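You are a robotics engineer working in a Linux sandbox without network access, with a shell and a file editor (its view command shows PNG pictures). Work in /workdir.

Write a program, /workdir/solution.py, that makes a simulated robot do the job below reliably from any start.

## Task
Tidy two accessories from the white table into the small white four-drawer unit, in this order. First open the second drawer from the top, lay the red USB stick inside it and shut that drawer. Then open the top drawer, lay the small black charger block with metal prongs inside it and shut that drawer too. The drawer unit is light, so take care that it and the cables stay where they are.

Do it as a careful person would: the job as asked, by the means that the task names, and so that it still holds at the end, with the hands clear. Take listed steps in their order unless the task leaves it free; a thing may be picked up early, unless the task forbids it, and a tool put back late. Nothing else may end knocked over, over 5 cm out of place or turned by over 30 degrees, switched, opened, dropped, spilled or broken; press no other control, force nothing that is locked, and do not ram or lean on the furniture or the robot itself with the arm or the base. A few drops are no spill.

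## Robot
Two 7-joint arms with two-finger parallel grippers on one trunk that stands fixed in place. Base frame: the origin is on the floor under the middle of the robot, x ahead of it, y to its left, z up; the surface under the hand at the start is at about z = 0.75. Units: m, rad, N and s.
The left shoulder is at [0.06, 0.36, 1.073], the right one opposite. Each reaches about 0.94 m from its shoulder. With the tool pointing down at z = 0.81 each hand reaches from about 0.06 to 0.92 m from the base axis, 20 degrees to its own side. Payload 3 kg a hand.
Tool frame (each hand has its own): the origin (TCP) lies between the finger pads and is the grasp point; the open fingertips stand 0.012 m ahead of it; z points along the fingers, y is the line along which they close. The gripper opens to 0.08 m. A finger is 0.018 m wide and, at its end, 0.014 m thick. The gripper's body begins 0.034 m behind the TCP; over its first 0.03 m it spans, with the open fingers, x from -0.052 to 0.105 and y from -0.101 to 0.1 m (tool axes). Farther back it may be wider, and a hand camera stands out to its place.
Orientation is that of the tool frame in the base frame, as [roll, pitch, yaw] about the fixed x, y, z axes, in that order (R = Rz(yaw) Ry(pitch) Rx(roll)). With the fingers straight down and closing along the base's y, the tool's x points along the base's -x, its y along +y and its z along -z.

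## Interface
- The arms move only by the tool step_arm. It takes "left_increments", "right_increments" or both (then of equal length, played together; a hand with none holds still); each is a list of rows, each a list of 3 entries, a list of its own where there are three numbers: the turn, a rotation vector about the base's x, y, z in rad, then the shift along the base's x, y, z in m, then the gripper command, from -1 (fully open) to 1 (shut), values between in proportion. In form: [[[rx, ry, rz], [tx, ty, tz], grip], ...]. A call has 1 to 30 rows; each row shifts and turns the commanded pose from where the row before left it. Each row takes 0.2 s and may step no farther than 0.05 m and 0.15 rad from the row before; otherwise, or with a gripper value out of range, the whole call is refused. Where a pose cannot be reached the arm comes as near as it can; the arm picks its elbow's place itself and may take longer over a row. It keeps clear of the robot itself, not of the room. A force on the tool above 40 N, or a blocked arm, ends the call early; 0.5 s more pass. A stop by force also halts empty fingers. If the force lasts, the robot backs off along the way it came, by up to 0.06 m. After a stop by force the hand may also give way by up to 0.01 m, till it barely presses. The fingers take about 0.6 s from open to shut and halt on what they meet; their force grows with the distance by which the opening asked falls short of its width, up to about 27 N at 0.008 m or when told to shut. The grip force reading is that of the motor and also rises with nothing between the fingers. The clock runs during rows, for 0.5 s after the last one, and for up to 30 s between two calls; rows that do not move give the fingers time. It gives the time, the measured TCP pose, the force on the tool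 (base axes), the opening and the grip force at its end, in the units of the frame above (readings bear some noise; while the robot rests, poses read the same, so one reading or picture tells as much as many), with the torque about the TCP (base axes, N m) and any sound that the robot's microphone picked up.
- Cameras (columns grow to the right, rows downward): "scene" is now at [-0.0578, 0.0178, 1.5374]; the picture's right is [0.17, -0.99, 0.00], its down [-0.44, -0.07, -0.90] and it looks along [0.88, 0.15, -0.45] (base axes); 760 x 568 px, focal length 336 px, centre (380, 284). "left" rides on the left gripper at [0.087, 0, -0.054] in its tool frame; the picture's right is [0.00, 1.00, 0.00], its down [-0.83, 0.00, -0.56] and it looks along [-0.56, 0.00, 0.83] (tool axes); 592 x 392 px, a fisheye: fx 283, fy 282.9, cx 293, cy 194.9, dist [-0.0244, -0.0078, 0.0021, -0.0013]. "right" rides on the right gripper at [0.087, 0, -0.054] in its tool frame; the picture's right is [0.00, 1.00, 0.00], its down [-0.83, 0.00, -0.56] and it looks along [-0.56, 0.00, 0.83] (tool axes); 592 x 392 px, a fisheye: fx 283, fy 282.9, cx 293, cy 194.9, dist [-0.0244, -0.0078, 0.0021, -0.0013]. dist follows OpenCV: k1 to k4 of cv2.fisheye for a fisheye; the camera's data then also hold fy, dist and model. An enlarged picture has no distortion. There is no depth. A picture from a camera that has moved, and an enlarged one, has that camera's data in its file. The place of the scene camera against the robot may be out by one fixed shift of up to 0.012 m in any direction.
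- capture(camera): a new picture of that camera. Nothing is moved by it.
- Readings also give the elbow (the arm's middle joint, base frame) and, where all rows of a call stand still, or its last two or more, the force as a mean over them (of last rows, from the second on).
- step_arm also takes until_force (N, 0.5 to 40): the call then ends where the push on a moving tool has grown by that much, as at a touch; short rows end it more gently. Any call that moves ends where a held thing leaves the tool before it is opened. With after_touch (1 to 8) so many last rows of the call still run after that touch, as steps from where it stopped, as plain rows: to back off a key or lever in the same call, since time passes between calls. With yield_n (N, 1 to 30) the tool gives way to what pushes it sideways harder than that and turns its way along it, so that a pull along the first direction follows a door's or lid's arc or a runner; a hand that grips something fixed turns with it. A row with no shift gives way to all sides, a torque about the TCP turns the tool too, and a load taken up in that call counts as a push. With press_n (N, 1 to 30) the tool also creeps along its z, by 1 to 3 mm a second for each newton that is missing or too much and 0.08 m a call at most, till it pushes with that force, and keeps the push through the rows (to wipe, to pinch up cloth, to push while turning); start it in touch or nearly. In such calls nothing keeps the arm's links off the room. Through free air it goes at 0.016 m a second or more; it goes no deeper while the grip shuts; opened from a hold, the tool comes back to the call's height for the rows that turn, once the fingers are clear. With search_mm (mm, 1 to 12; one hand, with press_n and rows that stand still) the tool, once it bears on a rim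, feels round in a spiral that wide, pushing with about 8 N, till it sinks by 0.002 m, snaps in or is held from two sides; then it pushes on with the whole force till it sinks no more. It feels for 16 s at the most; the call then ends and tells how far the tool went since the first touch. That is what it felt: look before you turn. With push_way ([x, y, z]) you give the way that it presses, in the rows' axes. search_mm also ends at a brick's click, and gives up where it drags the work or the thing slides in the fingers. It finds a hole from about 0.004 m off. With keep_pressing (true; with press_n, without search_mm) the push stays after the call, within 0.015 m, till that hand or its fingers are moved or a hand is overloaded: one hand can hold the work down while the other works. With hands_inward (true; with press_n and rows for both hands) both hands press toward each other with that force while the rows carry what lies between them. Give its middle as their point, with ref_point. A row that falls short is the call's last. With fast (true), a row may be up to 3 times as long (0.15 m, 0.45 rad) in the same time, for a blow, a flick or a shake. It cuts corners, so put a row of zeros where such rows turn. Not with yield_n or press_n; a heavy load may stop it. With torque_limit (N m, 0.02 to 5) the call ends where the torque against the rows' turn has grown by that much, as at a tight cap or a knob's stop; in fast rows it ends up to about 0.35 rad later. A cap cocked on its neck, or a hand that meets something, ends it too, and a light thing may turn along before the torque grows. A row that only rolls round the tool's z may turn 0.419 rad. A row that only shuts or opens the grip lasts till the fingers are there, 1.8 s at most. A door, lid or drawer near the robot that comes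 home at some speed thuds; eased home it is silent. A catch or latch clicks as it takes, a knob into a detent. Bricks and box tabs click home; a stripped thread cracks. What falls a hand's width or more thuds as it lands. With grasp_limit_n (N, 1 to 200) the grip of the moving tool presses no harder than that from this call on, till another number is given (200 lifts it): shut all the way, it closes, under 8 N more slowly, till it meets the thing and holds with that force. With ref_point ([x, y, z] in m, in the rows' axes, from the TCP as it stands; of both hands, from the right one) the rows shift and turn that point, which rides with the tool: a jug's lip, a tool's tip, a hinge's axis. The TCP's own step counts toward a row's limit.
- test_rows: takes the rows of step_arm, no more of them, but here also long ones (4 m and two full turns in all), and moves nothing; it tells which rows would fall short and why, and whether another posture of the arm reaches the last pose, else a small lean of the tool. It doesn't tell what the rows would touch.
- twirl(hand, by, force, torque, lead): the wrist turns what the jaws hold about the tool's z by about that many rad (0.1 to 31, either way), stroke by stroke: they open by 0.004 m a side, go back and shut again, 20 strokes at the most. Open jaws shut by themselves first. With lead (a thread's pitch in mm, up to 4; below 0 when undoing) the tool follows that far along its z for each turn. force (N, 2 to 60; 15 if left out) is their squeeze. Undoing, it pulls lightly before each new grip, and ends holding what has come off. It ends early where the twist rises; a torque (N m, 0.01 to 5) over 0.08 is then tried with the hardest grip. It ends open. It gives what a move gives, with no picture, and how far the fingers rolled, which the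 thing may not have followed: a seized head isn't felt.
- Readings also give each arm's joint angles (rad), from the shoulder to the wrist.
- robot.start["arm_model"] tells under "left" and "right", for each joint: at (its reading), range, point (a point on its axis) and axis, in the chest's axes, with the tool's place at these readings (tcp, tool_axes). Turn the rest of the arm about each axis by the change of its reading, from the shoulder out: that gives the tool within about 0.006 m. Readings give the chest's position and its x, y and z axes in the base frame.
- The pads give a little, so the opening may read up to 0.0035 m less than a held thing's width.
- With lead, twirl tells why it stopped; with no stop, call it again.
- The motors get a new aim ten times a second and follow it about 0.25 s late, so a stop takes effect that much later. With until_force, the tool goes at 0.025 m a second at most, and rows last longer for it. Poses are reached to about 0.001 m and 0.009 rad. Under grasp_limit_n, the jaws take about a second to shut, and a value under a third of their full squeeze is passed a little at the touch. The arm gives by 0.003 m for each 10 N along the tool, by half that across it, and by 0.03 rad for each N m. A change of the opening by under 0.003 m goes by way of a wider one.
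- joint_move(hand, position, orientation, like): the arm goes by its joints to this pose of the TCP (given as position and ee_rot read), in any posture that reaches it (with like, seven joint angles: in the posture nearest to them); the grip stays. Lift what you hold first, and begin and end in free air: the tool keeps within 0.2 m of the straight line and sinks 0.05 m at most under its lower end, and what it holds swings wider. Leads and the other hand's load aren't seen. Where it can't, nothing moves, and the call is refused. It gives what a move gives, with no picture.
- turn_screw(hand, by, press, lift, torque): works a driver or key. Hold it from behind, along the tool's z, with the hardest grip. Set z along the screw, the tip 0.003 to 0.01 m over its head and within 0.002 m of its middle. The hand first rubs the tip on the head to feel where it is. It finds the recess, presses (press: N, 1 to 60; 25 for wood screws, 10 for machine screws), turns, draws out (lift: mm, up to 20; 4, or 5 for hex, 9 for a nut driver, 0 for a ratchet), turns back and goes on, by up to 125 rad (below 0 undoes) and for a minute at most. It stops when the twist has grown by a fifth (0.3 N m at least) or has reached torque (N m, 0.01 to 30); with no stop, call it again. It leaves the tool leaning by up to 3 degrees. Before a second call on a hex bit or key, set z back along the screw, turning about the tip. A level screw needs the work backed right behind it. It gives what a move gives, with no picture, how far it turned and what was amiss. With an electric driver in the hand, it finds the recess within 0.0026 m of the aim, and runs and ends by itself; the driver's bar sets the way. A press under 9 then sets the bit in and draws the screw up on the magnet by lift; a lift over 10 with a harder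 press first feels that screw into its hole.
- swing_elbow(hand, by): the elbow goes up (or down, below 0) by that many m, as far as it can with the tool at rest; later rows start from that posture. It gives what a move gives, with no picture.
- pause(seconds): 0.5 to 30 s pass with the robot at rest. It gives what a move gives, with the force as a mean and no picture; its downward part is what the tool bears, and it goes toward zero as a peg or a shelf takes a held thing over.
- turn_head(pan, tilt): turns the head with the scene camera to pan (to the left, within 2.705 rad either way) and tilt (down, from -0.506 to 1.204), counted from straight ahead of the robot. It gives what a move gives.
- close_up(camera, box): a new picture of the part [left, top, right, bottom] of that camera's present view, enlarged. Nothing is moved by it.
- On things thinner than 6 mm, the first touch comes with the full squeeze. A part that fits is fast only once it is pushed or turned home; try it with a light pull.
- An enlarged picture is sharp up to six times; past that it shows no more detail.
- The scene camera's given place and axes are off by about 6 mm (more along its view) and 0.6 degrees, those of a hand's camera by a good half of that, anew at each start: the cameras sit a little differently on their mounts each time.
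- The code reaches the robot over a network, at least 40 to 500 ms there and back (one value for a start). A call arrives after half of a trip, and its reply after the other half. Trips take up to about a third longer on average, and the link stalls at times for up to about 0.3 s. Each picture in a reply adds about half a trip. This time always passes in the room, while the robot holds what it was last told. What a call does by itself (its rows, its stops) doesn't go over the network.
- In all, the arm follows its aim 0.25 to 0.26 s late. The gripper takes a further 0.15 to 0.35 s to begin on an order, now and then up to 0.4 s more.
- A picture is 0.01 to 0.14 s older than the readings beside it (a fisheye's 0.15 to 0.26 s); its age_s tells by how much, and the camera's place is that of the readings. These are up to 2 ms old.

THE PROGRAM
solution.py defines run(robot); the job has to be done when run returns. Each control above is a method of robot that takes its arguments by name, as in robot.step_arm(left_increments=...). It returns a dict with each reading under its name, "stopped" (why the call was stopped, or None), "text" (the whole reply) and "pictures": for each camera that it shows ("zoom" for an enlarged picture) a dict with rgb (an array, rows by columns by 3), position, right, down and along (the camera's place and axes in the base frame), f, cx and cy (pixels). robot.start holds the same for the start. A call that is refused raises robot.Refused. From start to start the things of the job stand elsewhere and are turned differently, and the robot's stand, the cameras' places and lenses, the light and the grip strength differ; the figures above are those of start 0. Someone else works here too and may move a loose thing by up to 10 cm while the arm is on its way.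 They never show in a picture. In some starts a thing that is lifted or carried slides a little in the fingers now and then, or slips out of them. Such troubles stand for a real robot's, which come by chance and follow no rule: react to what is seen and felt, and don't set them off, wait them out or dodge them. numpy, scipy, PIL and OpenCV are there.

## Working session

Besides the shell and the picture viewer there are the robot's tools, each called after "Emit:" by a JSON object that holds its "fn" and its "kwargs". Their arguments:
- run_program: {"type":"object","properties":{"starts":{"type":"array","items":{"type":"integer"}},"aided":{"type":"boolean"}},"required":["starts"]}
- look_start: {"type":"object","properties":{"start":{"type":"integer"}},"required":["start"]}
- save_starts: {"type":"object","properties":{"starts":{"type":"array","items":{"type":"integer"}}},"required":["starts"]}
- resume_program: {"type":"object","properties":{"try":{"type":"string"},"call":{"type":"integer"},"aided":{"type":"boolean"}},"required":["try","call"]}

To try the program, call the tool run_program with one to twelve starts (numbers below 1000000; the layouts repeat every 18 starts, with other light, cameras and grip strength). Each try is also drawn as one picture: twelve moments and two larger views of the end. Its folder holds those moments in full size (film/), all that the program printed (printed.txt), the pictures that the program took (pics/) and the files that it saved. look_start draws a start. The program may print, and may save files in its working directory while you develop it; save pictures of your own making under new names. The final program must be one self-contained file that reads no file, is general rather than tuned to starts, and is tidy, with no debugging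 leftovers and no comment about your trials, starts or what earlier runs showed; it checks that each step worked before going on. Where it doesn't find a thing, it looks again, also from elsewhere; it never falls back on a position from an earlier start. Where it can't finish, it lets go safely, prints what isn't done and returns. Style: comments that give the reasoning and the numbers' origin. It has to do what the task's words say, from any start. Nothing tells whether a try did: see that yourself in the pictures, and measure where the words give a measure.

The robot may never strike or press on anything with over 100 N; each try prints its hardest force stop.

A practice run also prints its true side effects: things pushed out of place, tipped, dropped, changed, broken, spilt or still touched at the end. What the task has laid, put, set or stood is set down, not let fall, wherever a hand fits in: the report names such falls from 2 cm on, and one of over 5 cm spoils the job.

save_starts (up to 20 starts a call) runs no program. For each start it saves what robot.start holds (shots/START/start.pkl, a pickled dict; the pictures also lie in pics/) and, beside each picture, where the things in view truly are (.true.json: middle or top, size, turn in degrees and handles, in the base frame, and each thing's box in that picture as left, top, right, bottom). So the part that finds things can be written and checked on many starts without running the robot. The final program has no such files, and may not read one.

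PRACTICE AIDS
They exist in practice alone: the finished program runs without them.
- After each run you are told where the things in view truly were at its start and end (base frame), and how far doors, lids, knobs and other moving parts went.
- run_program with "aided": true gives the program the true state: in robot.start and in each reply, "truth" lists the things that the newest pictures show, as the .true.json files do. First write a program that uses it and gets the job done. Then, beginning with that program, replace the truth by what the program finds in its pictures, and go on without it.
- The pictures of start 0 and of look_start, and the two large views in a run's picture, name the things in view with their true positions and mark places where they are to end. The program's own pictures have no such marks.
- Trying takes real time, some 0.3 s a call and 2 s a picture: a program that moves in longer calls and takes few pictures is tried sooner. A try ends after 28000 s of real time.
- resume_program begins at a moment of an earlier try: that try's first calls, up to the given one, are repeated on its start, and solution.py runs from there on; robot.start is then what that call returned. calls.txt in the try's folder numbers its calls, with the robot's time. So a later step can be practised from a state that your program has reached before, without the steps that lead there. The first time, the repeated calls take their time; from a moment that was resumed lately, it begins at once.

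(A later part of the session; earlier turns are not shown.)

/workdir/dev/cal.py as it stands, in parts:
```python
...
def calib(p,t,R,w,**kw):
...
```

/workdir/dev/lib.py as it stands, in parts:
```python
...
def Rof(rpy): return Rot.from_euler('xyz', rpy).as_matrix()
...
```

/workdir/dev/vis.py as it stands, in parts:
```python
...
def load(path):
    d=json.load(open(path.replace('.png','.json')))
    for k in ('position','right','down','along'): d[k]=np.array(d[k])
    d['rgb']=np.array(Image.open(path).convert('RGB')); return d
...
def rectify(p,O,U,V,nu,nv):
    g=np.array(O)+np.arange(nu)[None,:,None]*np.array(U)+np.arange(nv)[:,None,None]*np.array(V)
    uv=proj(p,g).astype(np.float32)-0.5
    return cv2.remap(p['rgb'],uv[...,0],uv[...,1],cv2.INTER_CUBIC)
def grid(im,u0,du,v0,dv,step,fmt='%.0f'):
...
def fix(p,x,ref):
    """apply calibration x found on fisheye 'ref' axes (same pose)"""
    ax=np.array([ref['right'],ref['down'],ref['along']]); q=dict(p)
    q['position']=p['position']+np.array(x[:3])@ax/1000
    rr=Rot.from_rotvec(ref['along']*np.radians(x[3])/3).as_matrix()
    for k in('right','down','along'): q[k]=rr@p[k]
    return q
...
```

View /tmp/a.png

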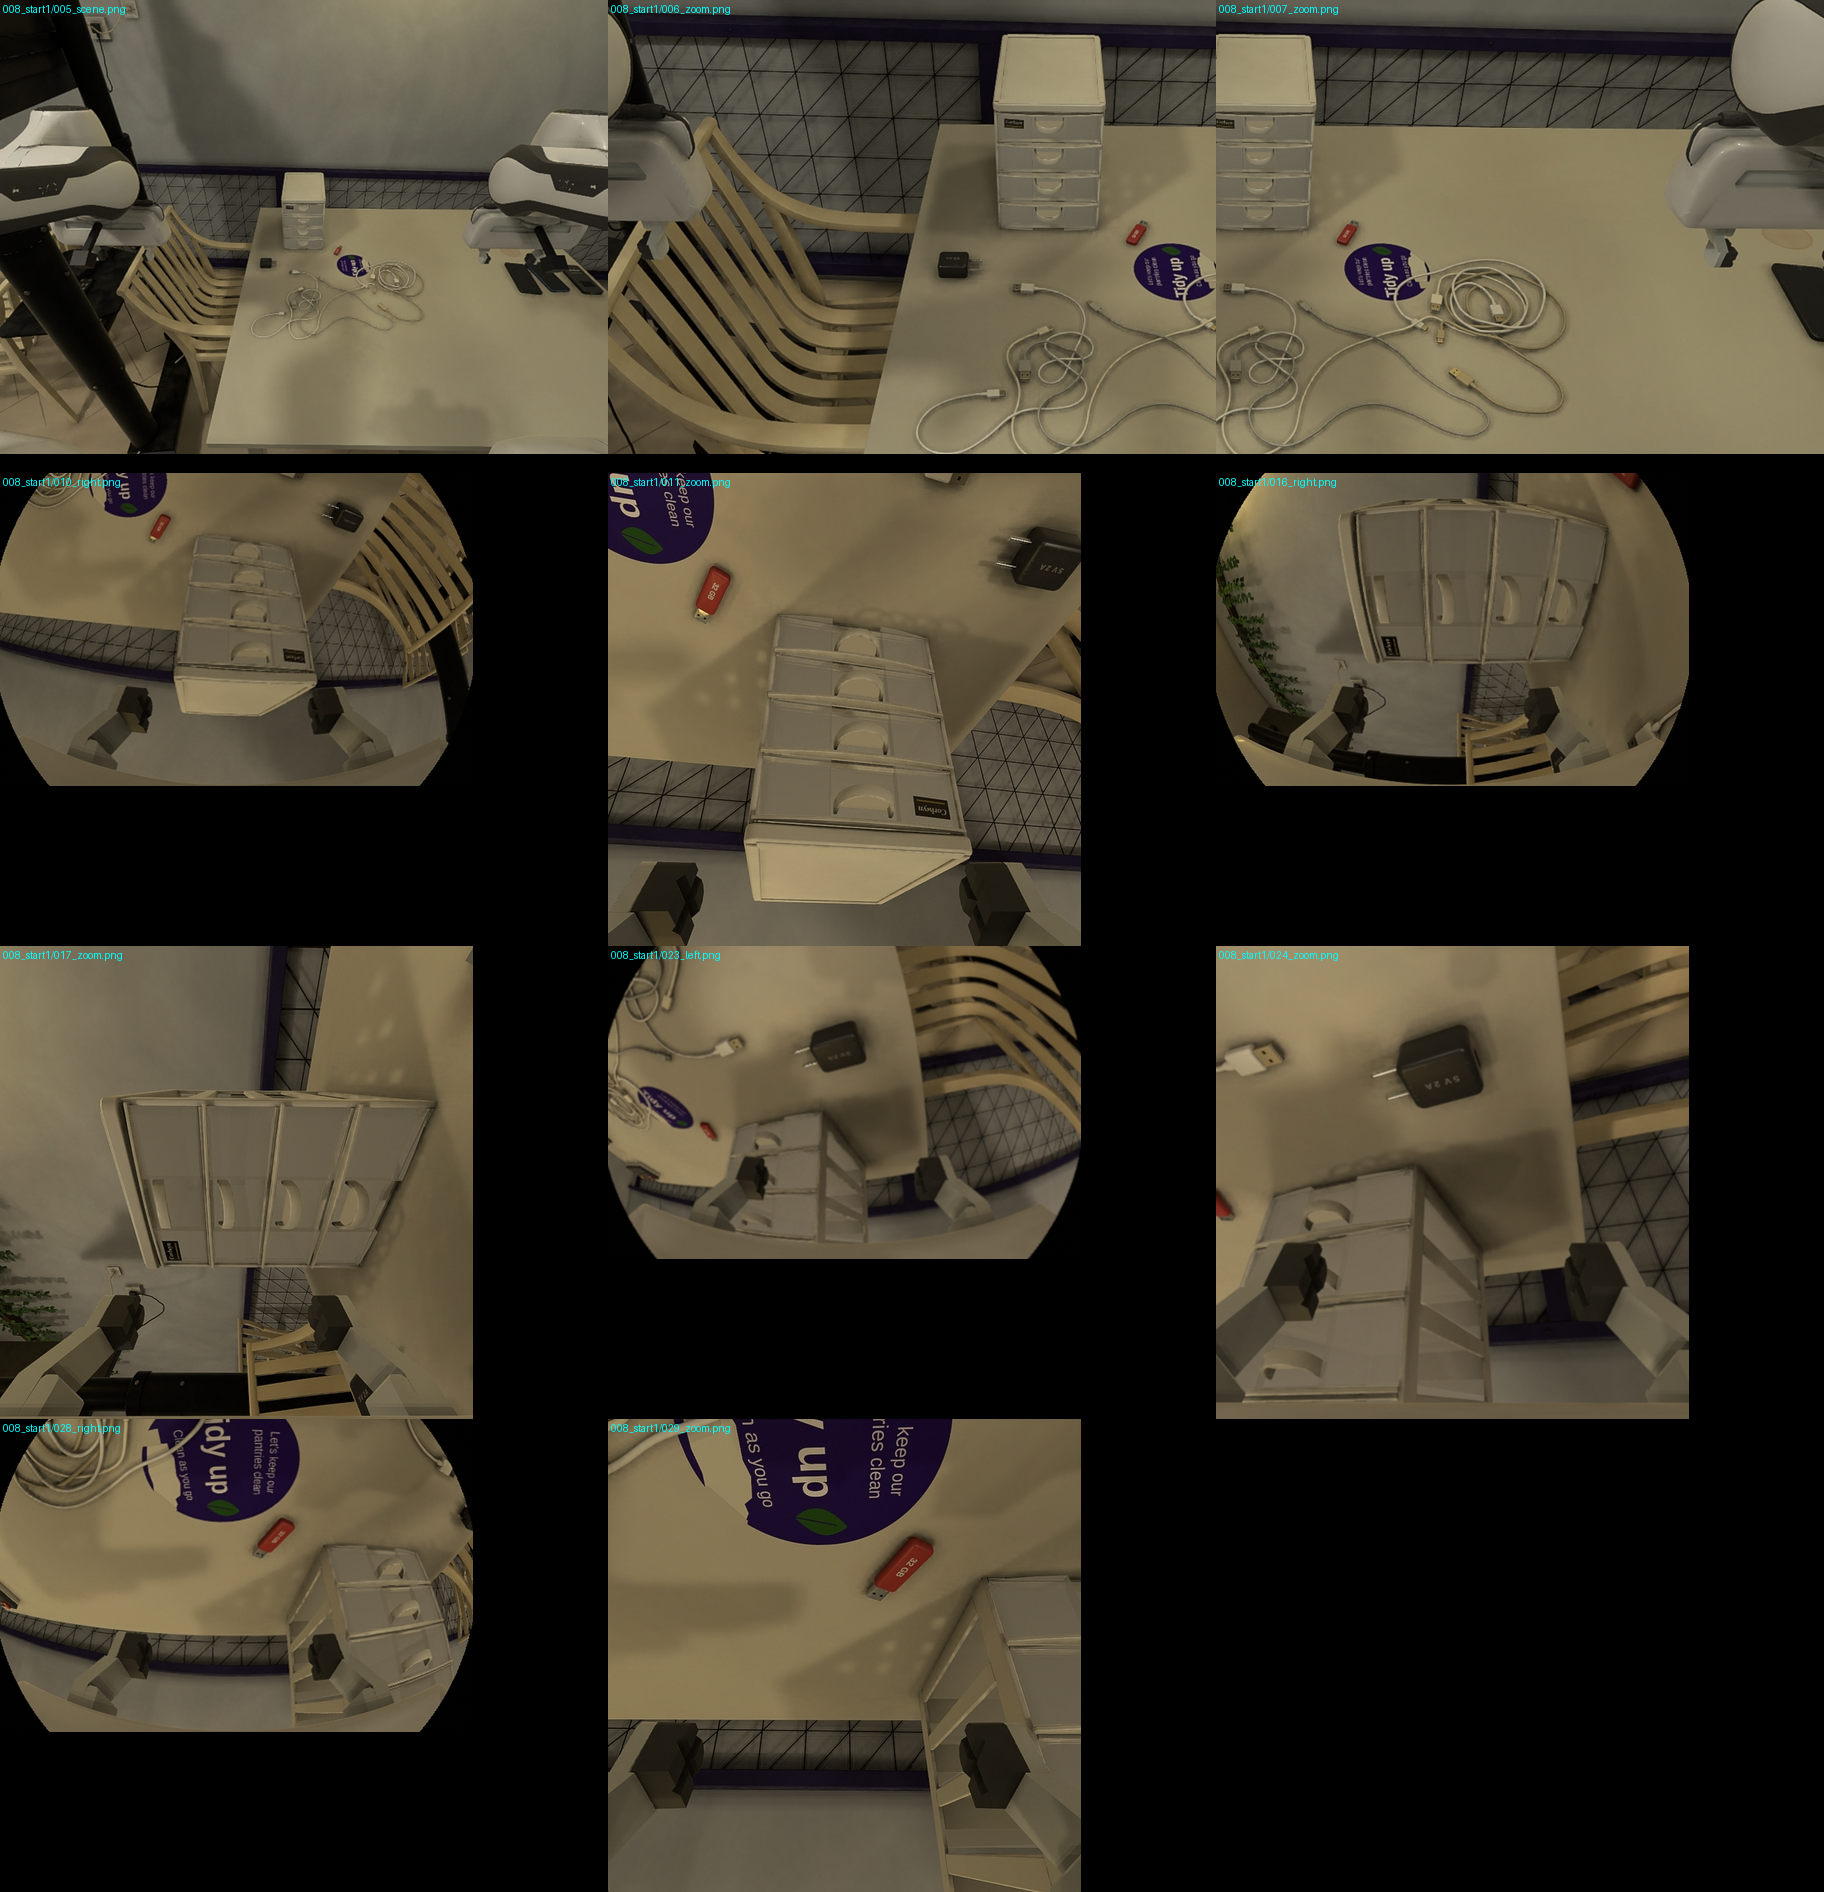

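```bash
cd /workdir; rm -f /tmp/a.png; cat > dev/data.py <<'E'
import sys; sys.path.insert(0,'/workdir/dev')
from vis import *
ST=[1,2,3,5,9,12,13,14]
def logs():
    D={}
    for s in ST:
        L=pickle.load(open(f'/workdir/runs/008_start{s}/log.pkl','rb'))
        for l in L:
            for k in ('position','right','down','along'): l['pic'][k]=np.array(l['pic'][k],float)
        D[s]=L
    return D
def sheet(ims,cols,scale=1,out='/tmp/a.png',gain=1):
    ims=[cv2.resize(i,None,fx=scale,fy=scale,interpolation=cv2.INTER_AREA if scale<1 else cv2.INTER_CUBIC) for i in ims]
    h=max(i.shape[0] for i in ims); w=max(i.shape[1] for i in ims); rows=(len(ims)+cols-1)//cols
    M=np.zeros((h*rows,w*cols,3),np.uint8)
    for j,i in enumerate(ims):
        if i.ndim==2: i=np.dstack([i]*3)
        M[(j//cols)*h:(j//cols)*h+i.shape[0],(j%cols)*w:(j%cols)*w+i.shape[1]]=np.clip(i*float(gain),0,255)
    Image.fromarray(M).save(out)
E
python3 -c "
import sys; sys.path.insert(0,'dev')
from data import *
D=logs()
sheet([D[s][4]['pic']['rgb'] for s in ST]+[D[s][6]['pic']['rgb'][60:480] for s in ST],4,0.65)
"
```

```text
(no output)
```

View /tmp/a.png

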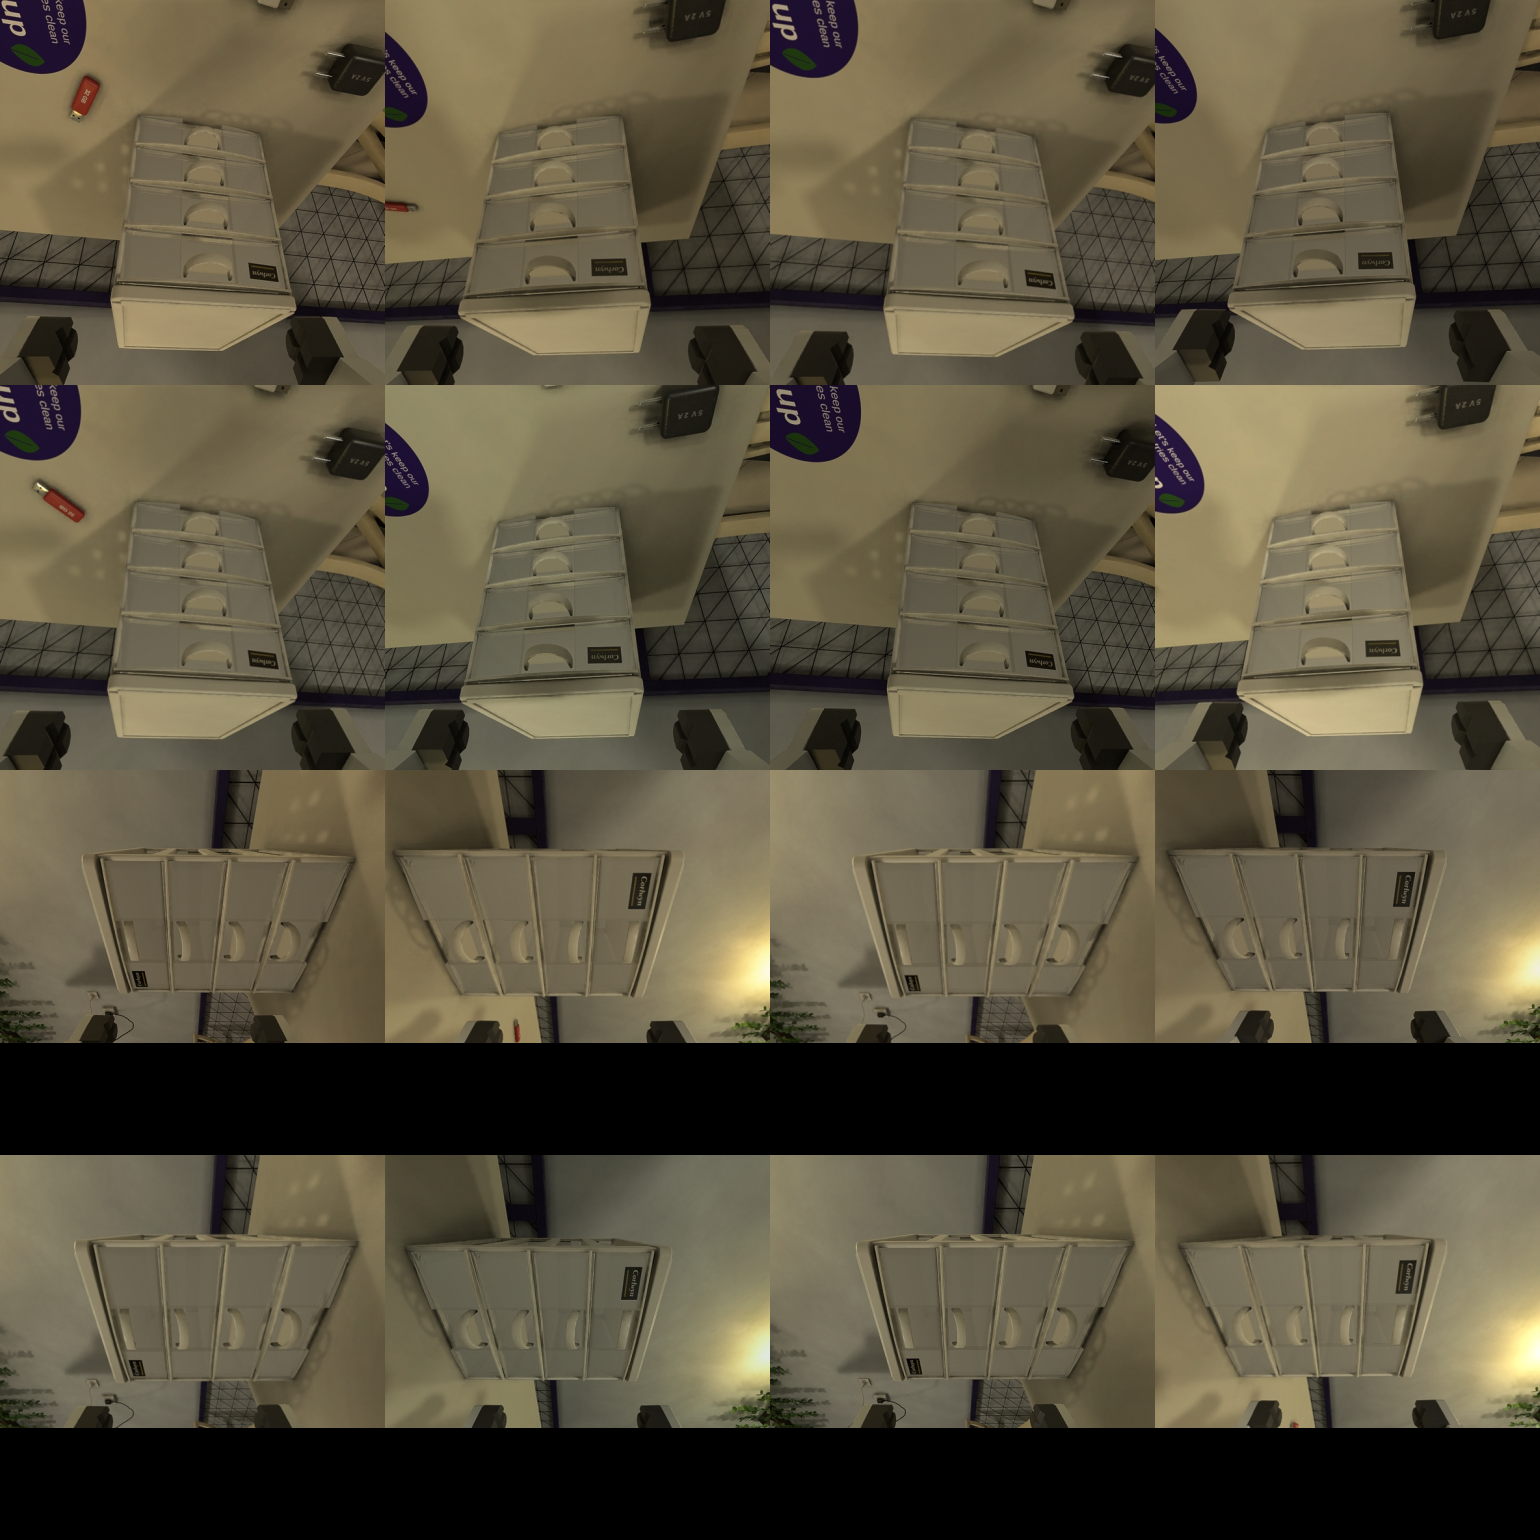

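```bash
cd /workdir; cat > dev/prep.py <<'E'
import sys; sys.path.insert(0,'/workdir/dev')
from data import *
from cal import calib
D=logs(); V=[]
for s in ST:
    L=D[s]
    for i in range(3,len(L),2):
        l=L[i]; h=l['cam']; p=l['pic']; st=l['state']
        R=Rof(st[h+'_ee_rot']); t=p['position']-R@[0.087,0,-0.054]
        # tool axes from the camera's own axes
        x,sc,per,q,P=calib(p,t,R,0.08)
        print(s,l['tag'],h,np.round(x,1),round(sc,2),'dt',np.round((t-st[h+'_position'])*1000,1), np.round(R.T@p['along'],4),np.round(R.T@p['right'],4))
        V.append(dict(s=s,tag=l['tag'],h=h,fish=q,raw=p,rawzoom=L[i+1]['pic'],zoom=fix(L[i+1]['pic'],x,p),x=x,truth=L[i+1]['truth'],state=st))
pickle.dump(V,open('/workdir/dev/views.pkl','wb'))
E
python3 dev/prep.py
```

```text
1 A right [ 2.1  1.3  1.5 -0.2] 0.37 dt [ 1.   0.  -0.2] [-0.5638 -0.0002  0.8259] [0.0005 1.     0.0006]
1 B right [ 2.   1.5  1.4 -0.6] 0.47 dt [0.9 0.2 0. ] [-0.5633 -0.0001  0.8263] [-0.0003  1.      0.    ]
1 charger left [ 0.8  1.4 -6.9  1.3] 0.28 dt [ 2.5 -0.4 -3.4] [-0.5645 -0.0008  0.8255] [-0.001   1.      0.0003]
1 stick right [ 1.9  1.6  1.6 -0.5] 0.47 dt [ 1.  -0.3 -0.3] [-0.5638  0.0002  0.8259] [ 0.0005  1.     -0.    ]
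2 A left [-1.2  0.9  9.5  0.5] 0.41 dt [ 1.1  0.3 -1.2] [-0.5635  0.0002  0.826 ] [0.002  1.     0.0011]
2 B left [-1.7  1.1  9.1 -0.1] 0.62 dt [ 0.9 -0.5 -1. ] [-0.5611  0.0018  0.8276] [ 0.0028  1.     -0.0002]
2 charger left [-1.   0.9  9.5  0.5] 0.42 dt [ 1.1 -0.2 -1. ] [-0.5636 -0.0016  0.826 ] [0.0008 1.     0.0024]
2 stick right [-4.6  5.3 -0.1 -0.3] 0.39 dt [-0.1  0.2 -0.7] [-0.5629 -0.0004  0.8264] [0.0008 1.     0.0009]
3 A right [-2.7 -1.2  7.9 -0.8] 0.43 dt [ 0.3 -0.3 -0.4] [-0.5611  0.0013  0.8277] [-0.0011  1.     -0.0023]
3 B right [-2.6 -1.3  7.8 -0.8] 0.51 dt [ 0.2 -0.  -0.2] [-0.5621  0.0002  0.8271] [-0.0014  1.     -0.0012]
3 charger left [1.7 1.2 0.2 0.3] 0.31 dt [ 1.1  0.4 -1.4] [-0.5615  0.0011  0.8275] [-0.0001  1.     -0.0014]
3 stick right [-3.  -1.2  7.8 -1.1] 0.39 dt [ 0.2 -0.4 -0.5] [-0.5615  0.0023  0.8275] [-0.      1.     -0.0028]
5 A left [-4.3  2.  -3.7  0.5] 0.26 dt [ 0.6  0.  -2.7] [-0.562  -0.001   0.8271] [-0.0021  1.     -0.0004]
5 B left [ 0.3  4.6  4.4 -0.4] 0.66 dt [ 2.   0.8 -0.9] [-0.5645 -0.0015  0.8254] [-0.0014  1.      0.0008]
5 charger left [0.4 5.  4.4 0. ] 0.36 dt [ 0.4  0.3 -2.7] [-0.5619 -0.0005  0.8272] [-0.0015  1.     -0.0004]
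5 stick right [-0.2 -0.6 -0.5  0.1] 0.35 dt [-0.2  0.1 -0.5] [-0.5621 -0.0018  0.8271] [-0.0026  1.      0.0004]
9 A right [2.9 0.6 7.5 1.6] 0.41 dt [ 1.2  0.7 -0.3] [-0.5626 -0.0009  0.8267] [-0.001   1.      0.0004]
9 B right [2.6 0.7 7.3 1.4] 0.46 dt [ 1.1  0.9 -0.1] [-0.5623 -0.0003  0.8269] [-0.0001  1.      0.0004]
9 charger left [-4.2 -2.4 -5.5  0.6] 0.28 dt [ 0.  -0.7 -1.5] [-0.5625  0.      0.8268] [-0.0007  1.     -0.0005]
9 stick right [2.5 0.8 7.5 1.4] 0.45 dt [1.2 0.  0. ] [-0.5623  0.0004  0.827 ] [ 0.0004  1.     -0.0002]
12 A left [ 0.4 -1.8 -0.3  0.1] 0.41 dt [ 1.3  0.  -1.1] [-0.563   0.0008  0.8264] [ 0.0004  1.0001 -0.0006]
12 B left [ 0.3 -1.7 -0.6 -0.1] 0.66 dt [ 1.  -0.1 -0.7] [-0.5619  0.0004  0.8272] [0.0008 1.     0.0001]
12 charger left [ 0.6 -1.8 -0.3  0.2] 0.41 dt [ 0.9  0.4 -1.4] [-0.5639 -0.0003  0.8258] [0.0002 1.     0.0004]
12 stick right [-3.7  0.4  1.6 -0.8] 0.43 dt [ 0.5 -0.3 -0.5] [-0.5641  0.0004  0.8257] [ 0.0004  1.     -0.0001]
13 A right [-3.  -0.4  2.4  0.4] 0.41 dt [ 0.7 -0.4 -0.2] [-0.5626 -0.0011  0.8268] [-0.      1.      0.0013]
13 B right [-3.2 -0.2  2.2  0.8] 0.53 dt [0.4 0.2 0.3] [-0.5612  0.0003  0.8277] [0.0016 1.     0.0006]
13 charger left [ 3.4 -3.5  8.6 -0.1] 0.43 dt [ 0.6  0.5 -1.3] [-0.5626 -0.0007  0.8266] [-0.0011  1.      0.0001]
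13 stick right [-3.1 -0.4  2.4  0.1] 0.42 dt [ 0.5 -0.4 -0.6] [-0.5631 -0.001   0.8264] [-0.0011  1.      0.0006]
14 A left [-2.   1.1 -0.7  1.7] 0.34 dt [ 0.9  0.3 -1. ] [-0.5606 -0.0012  0.8281] [-0.0008  1.0001  0.0009]
14 B left [-2.6  0.8 -0.9  0.8] 0.59 dt [ 0.8 -0.1 -0.9] [-0.5639 -0.0001  0.8259] [0.0007 1.     0.0007]
14 charger left [-2.3  1.2 -0.8  1.4] 0.34 dt [ 1.   0.1 -1.3] [-0.5608 -0.0009  0.8279] [0.0002 1.0001 0.0012]
14 stick right [ 2.6 -0.  -1.6  0.5] 0.34 dt [ 0.4 -0.6  0. ] [-0.5607 -0.0008  0.828 ] [-0.0012  1.      0.0001]
```

```bash
cd /workdir; python3 -c "
import sys; sys.path.insert(0,'dev')
from data import *
for h in ('left','right'):
    X=[];A=[]
    for i in range(18):
        s=pickle.load(open(f'shots/{i}/start.pkl','rb')); p=s['pictures'][h]; R=Rof(s[h+'_ee_rot'])
        X.append(R.T@(np.array(p['position'])-s[h+'_position'])*1000); A.append(np.r_[R.T@p['along'],R.T@p['right']])
    print(h,np.mean(X,0),np.std(X,0),np.mean(A,0),np.std(A,0))
print(p['position'],p['along'],s['right_position'],s['right_ee_rot'])
print(s['text'][:1500])
"
grep -h "^[lr] " runs/008_start1/printed.txt | cut -c1-110
```

```text
left [ 86.4056   0.1951 -52.3556] [0.6276 0.4039 0.6194] [-0.5622 -0.0003  0.827  -0.0004  1.      0.0001] [0.0006 0.0008 0.0004 0.0007 0.     0.0008]
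right [ 86.7889  -0.0739 -53.3777] [0.3842 0.3372 0.1182] [-0.5622  0.0001  0.827  -0.0001  1.     -0.0002] [0.0007 0.0009 0.0005 0.0008 0.     0.001 ]
[ 0.4016 -0.2689  1.144 ] [ 0.5617 -0.0007 -0.8273] [0.4889, -0.2692, 1.0907] [-3.141, 0.0, -3.141]
clock: 0.0
left_position: [0.667, 0.208, 1.0882]
left_ee_rot: [3.141, 0.0, -3.142]
left_ft_force: [0.3, -1.1, 0.5]
left_ft_torque: [0.0, 0.03, 0.03]
left_width: 0.08
left_gripper_force: 0.0
left_joint angles: [0.166, 0.225, 0.087, 1.73, -0.021, 1.187, 0.258]
left_elbow: [0.209, 0.3243, 1.362]
right_position: [0.4889, -0.2692, 1.0907]
right_ee_rot: [-3.141, 0.0, -3.141]
right_ft_force: [0.1, 0.6, 0.5]
right_ft_torque: [0.02, 0.02, 0.0]
right_width: 0.0802
right_gripper_force: 0.1
right_joint angles: [0.103, -0.347, 0.099, 2.386, 0.037, 1.101, 0.178]
right_elbow: [0.0296, -0.3553, 1.397]
chest position: [-0.0, -0.0001, 1.073]
chest axes: [[1.0, -0.0002, 0.0], [0.0002, 1.0, 0.0], [0.0, 0.0, 1.0]]
head pan, tilt: [0.279, 0.852]
r [ 0.42 -0.42  1.12] err [-1.2  1.6  2.2] 0.3 F [0.8, 1.6, 0.7] T [0.01, 0.02, 0.01] w 0.0801 0.0 q [-0.03 -0
l [0.42 0.35 1.12] err [-0.4  0.7 -0.1] 0.3 F [-0.7, -0.3, -0.9] T [0.03, -0.01, 0.0] w 0.0803 0.0 q [ 0.13 -0
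r [ 0.78  -0.046  1.03 ] err [ 0.5 -0.9 -0.2] 0.2 F [-0.7, -0.1, 0.9] T [0.01, 0.01, 0.02] w 0.0801 0.0 q [ 0.
r [ 0.58 -0.25  1.1 ] err [ 0.6 -0.3  2.5] 0.4 F [-0.8, -0.1, 0.3] T [0.0, 0.02, 0.01] w 0.0801 0.1 q [ 0.16 -
r [ 0.64  -0.106  1.05 ] err [-0.2  0.5  0.2] 0.3 F [0.4, -0.4, 0.5] T [-0.01, -0.05, 0.0] w 0.0801 0.0 q [ 0.
r [ 0.78  -0.006  0.892] err [-0.9  0.6  0. ] 0.3 F [0.1, 1.1, -0.6] T [-0.01, 0.0, 0.02] w 0.0801 0.1 q [ 0.5
r [ 0.64  -0.106  1.05 ] err [-1.5  1.   0.8] 0.2 F [0.5, 0.8, 0.5] T [-0.03, 0.02, -0.05] w 0.0801 0.1 q [ 0.
r [ 0.5 -0.3  1.1] err [-0.1  0.1  0.1] 0.3 F [-0.3, 0.1, 0.2] T [-0.01, -0.01, 0.0] w 0.0801 0.1 q [ 0.06 -0.
l [0.78 0.14 0.89] err [ 1.6 -1.2 -0.9] 0.3 F [0.3, 0.2, 0.1] T [0.02, 0.0, 0.03] w 0.0803 0.1 q [ 0.27  0.71 
l [0.45 0.33 1.1 ] err [ 0.1  0.  -0.4] 0.2 F [-0.5, 0.2, -0.1] T [0.01, 0.0, 0.0] w 0.0803 0.1 q [ 0.15 -0.51
r [ 0.82  -0.183  0.89 ] err [ 0.  -0.1 -0.8] 0.4 F [-0.1, 0.0, -0.3] T [-0.03, 0.01, 0.0] w 0.0801 0.0 q [ 0.
```

```bash
cd /workdir; cat > dev/prep2.py <<'E'
import sys; sys.path.insert(0,'/workdir/dev')
from data import *
V=pickle.load(open('/workdir/dev/views.pkl','rb'))
for v in V:
    if v['s']==5 and v['tag']=='A':
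        x=[w for w in V if w['s']==5 and w['tag']=='charger'][0]['x']; v['x']=x; v['fish']=fix(v['raw'],x,v['raw']); v['zoom']=fix(v['rawzoom'],x,v['raw'])
pickle.dump(V,open('/workdir/dev/views.pkl','wb'))
out=[]
for tag in 'AB':
  for h in ('right','left'):
    acc=[]
    for v in V:
        if v['tag']==tag and v['h']==h:
            H=np.array(v['truth']['second mini drawer']['handles'][0])
            im=rectify(v['zoom'],[H[0]+0.013,H[1]+0.09,0.99],[0,-0.0004,0],[0,0,-0.0004],450,620).astype(float)
            acc.append(im*90/im.mean())
    out.append(grid(np.mean(acc,0),90,-0.4,990,-0.4,20))
sheet(out,4)
E
python3 dev/prep2.py
```

```text
(no output)
```

View /tmp/a.png

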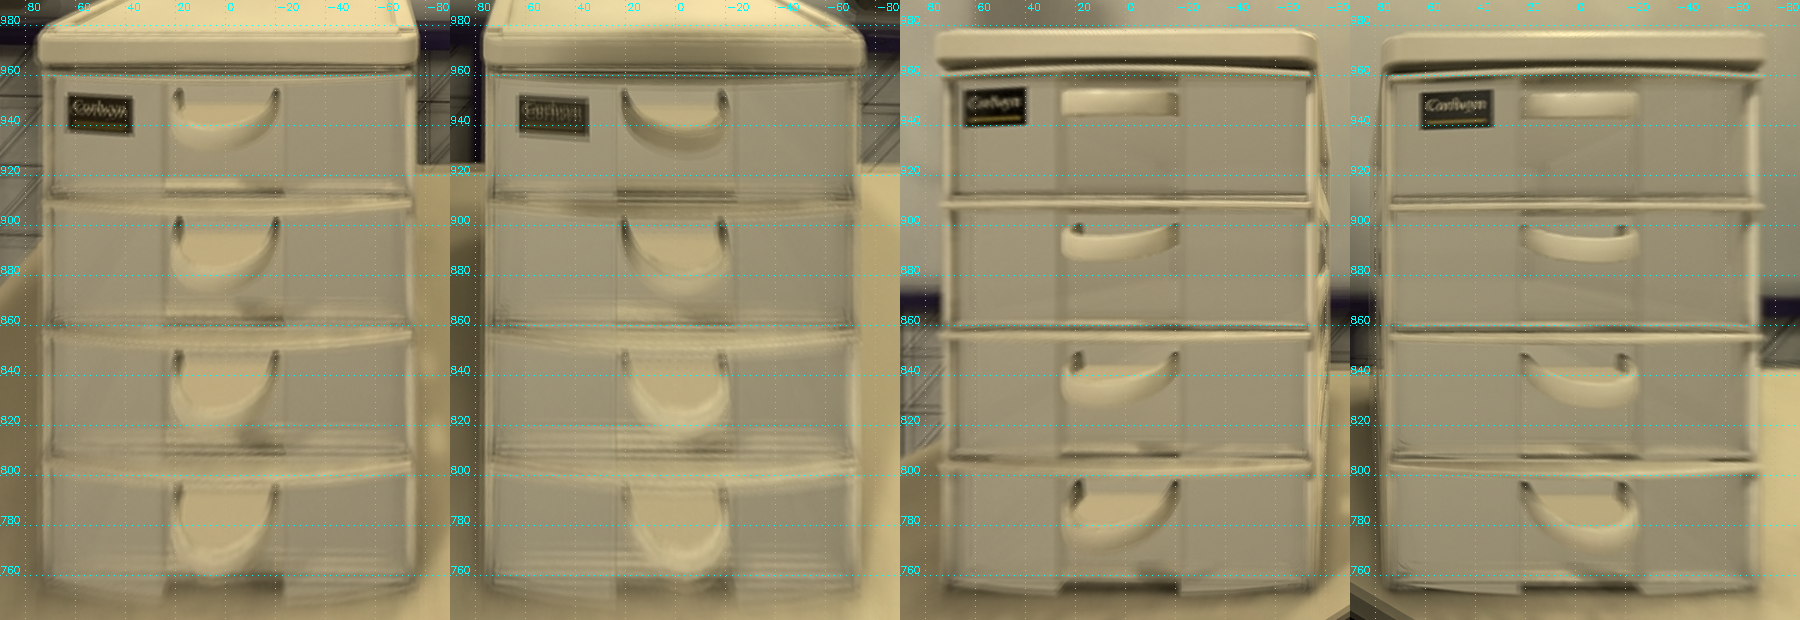

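```bash
cd /workdir; cat > /tmp/t.py <<'E'
import sys; sys.path.insert(0,'/workdir/dev')
from data import *
V=pickle.load(open('/workdir/dev/views.pkl','rb'))
out=[]
for s,tag in ((1,'B'),(14,'B'),(1,'A'),(14,'A')):
    v=[v for v in V if v['s']==s and v['tag']==tag][0]
    H=np.array(v['truth']['second mini drawer']['handles'][0])
    im=rectify(v['zoom'],[H[0]+0.015,H[1]+0.085,0.985],[0,-0.0002,0],[0,0,-0.0002],850,560).astype(float)
    out.append(grid(im*90/im.mean(),85,-0.2,985,-0.2,10))
sheet(out,2)
E
python3 /tmp/t.py
```

```text
(no output)
```

View /tmp/a.png

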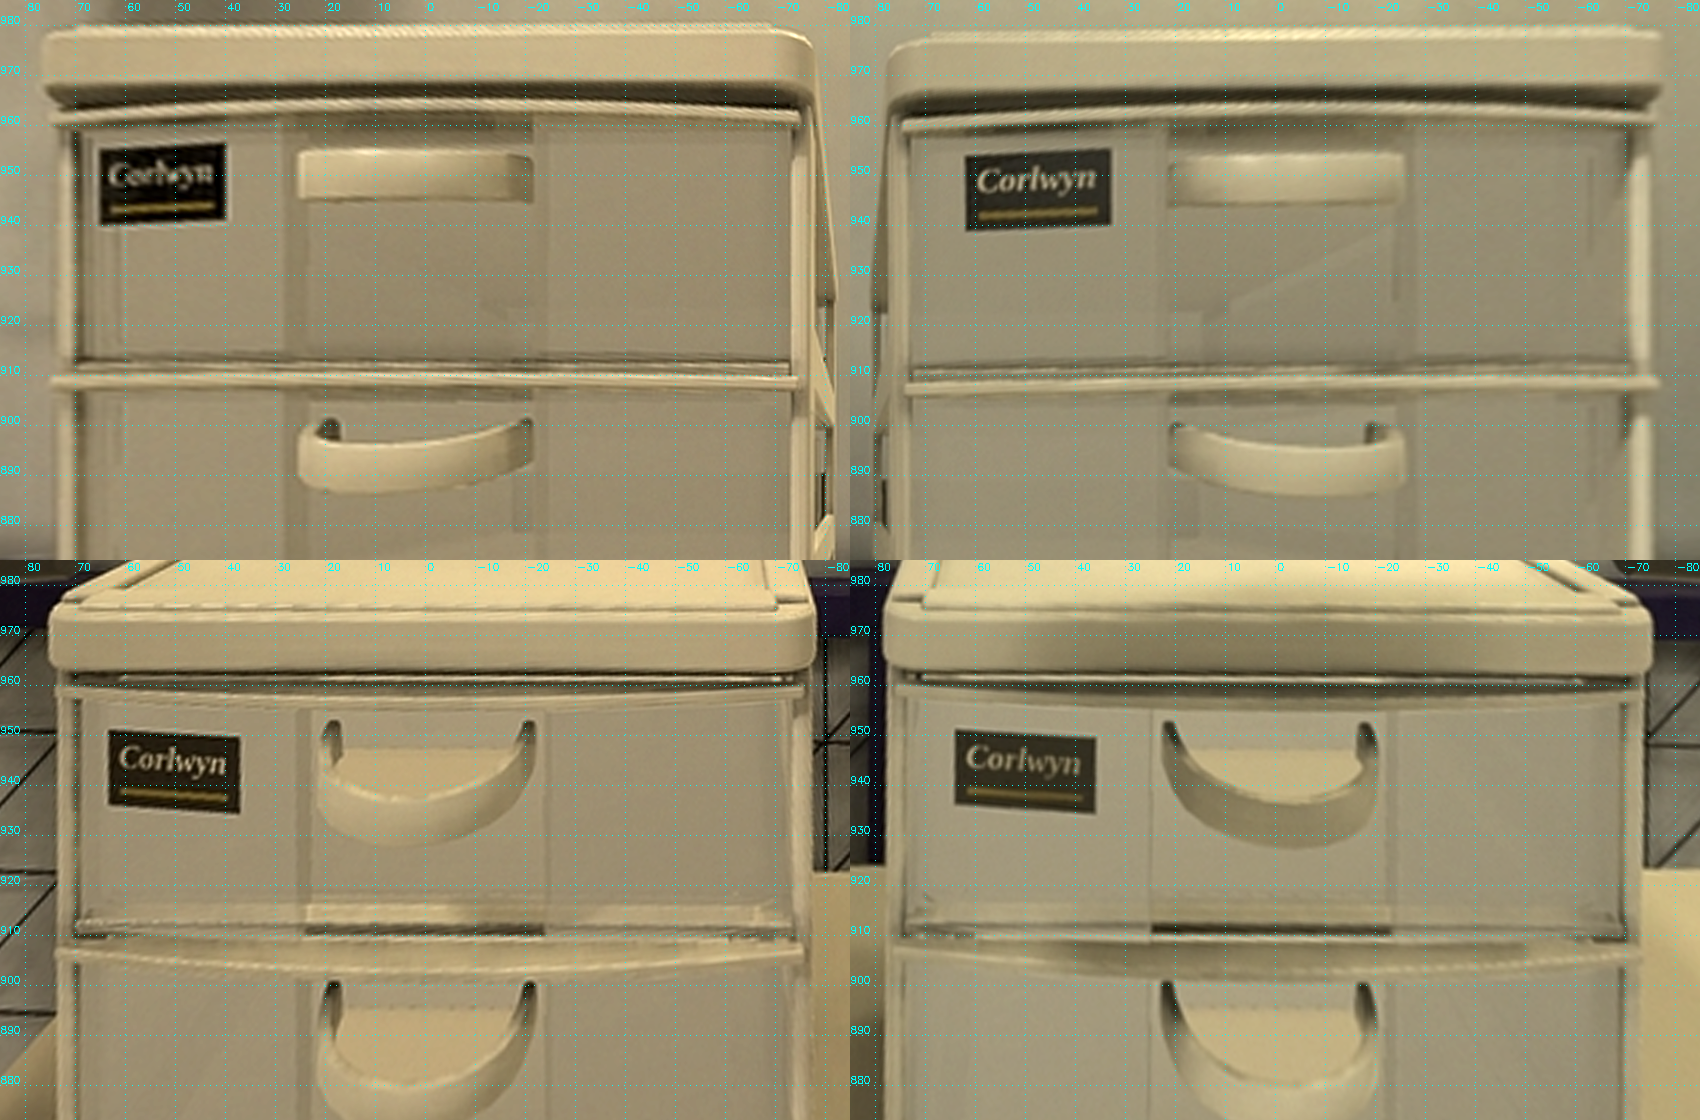

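```bash
cd /workdir; cat > /tmp/t.py <<'E'
import sys; sys.path.insert(0,'/workdir/dev')
from data import *
V=pickle.load(open('/workdir/dev/views.pkl','rb'))
out=[]
for tag in 'BA':
  for s in (1,14,2,13):
    v=[v for v in V if v['s']==s and v['tag']==tag][0]
    H=np.array(v['truth']['second mini drawer']['handles'][0])
    im=rectify(v['zoom'],[H[0]+0.015,H[1]+0.085,0.985],[0,-0.0005,0],[0,0,-0.0005],340,470).astype(float)
    c=np.log(im[...,0]+im[...,1]+4)-np.log(2*im[...,2]+4); c=cv2.GaussianBlur(c,(0,0),1)
    out.append(np.clip(100+(c-np.median(c))*900,0,255).astype(np.uint8))
sheet(out,4)
E
python3 /tmp/t.py
```

```text
(no output)
```

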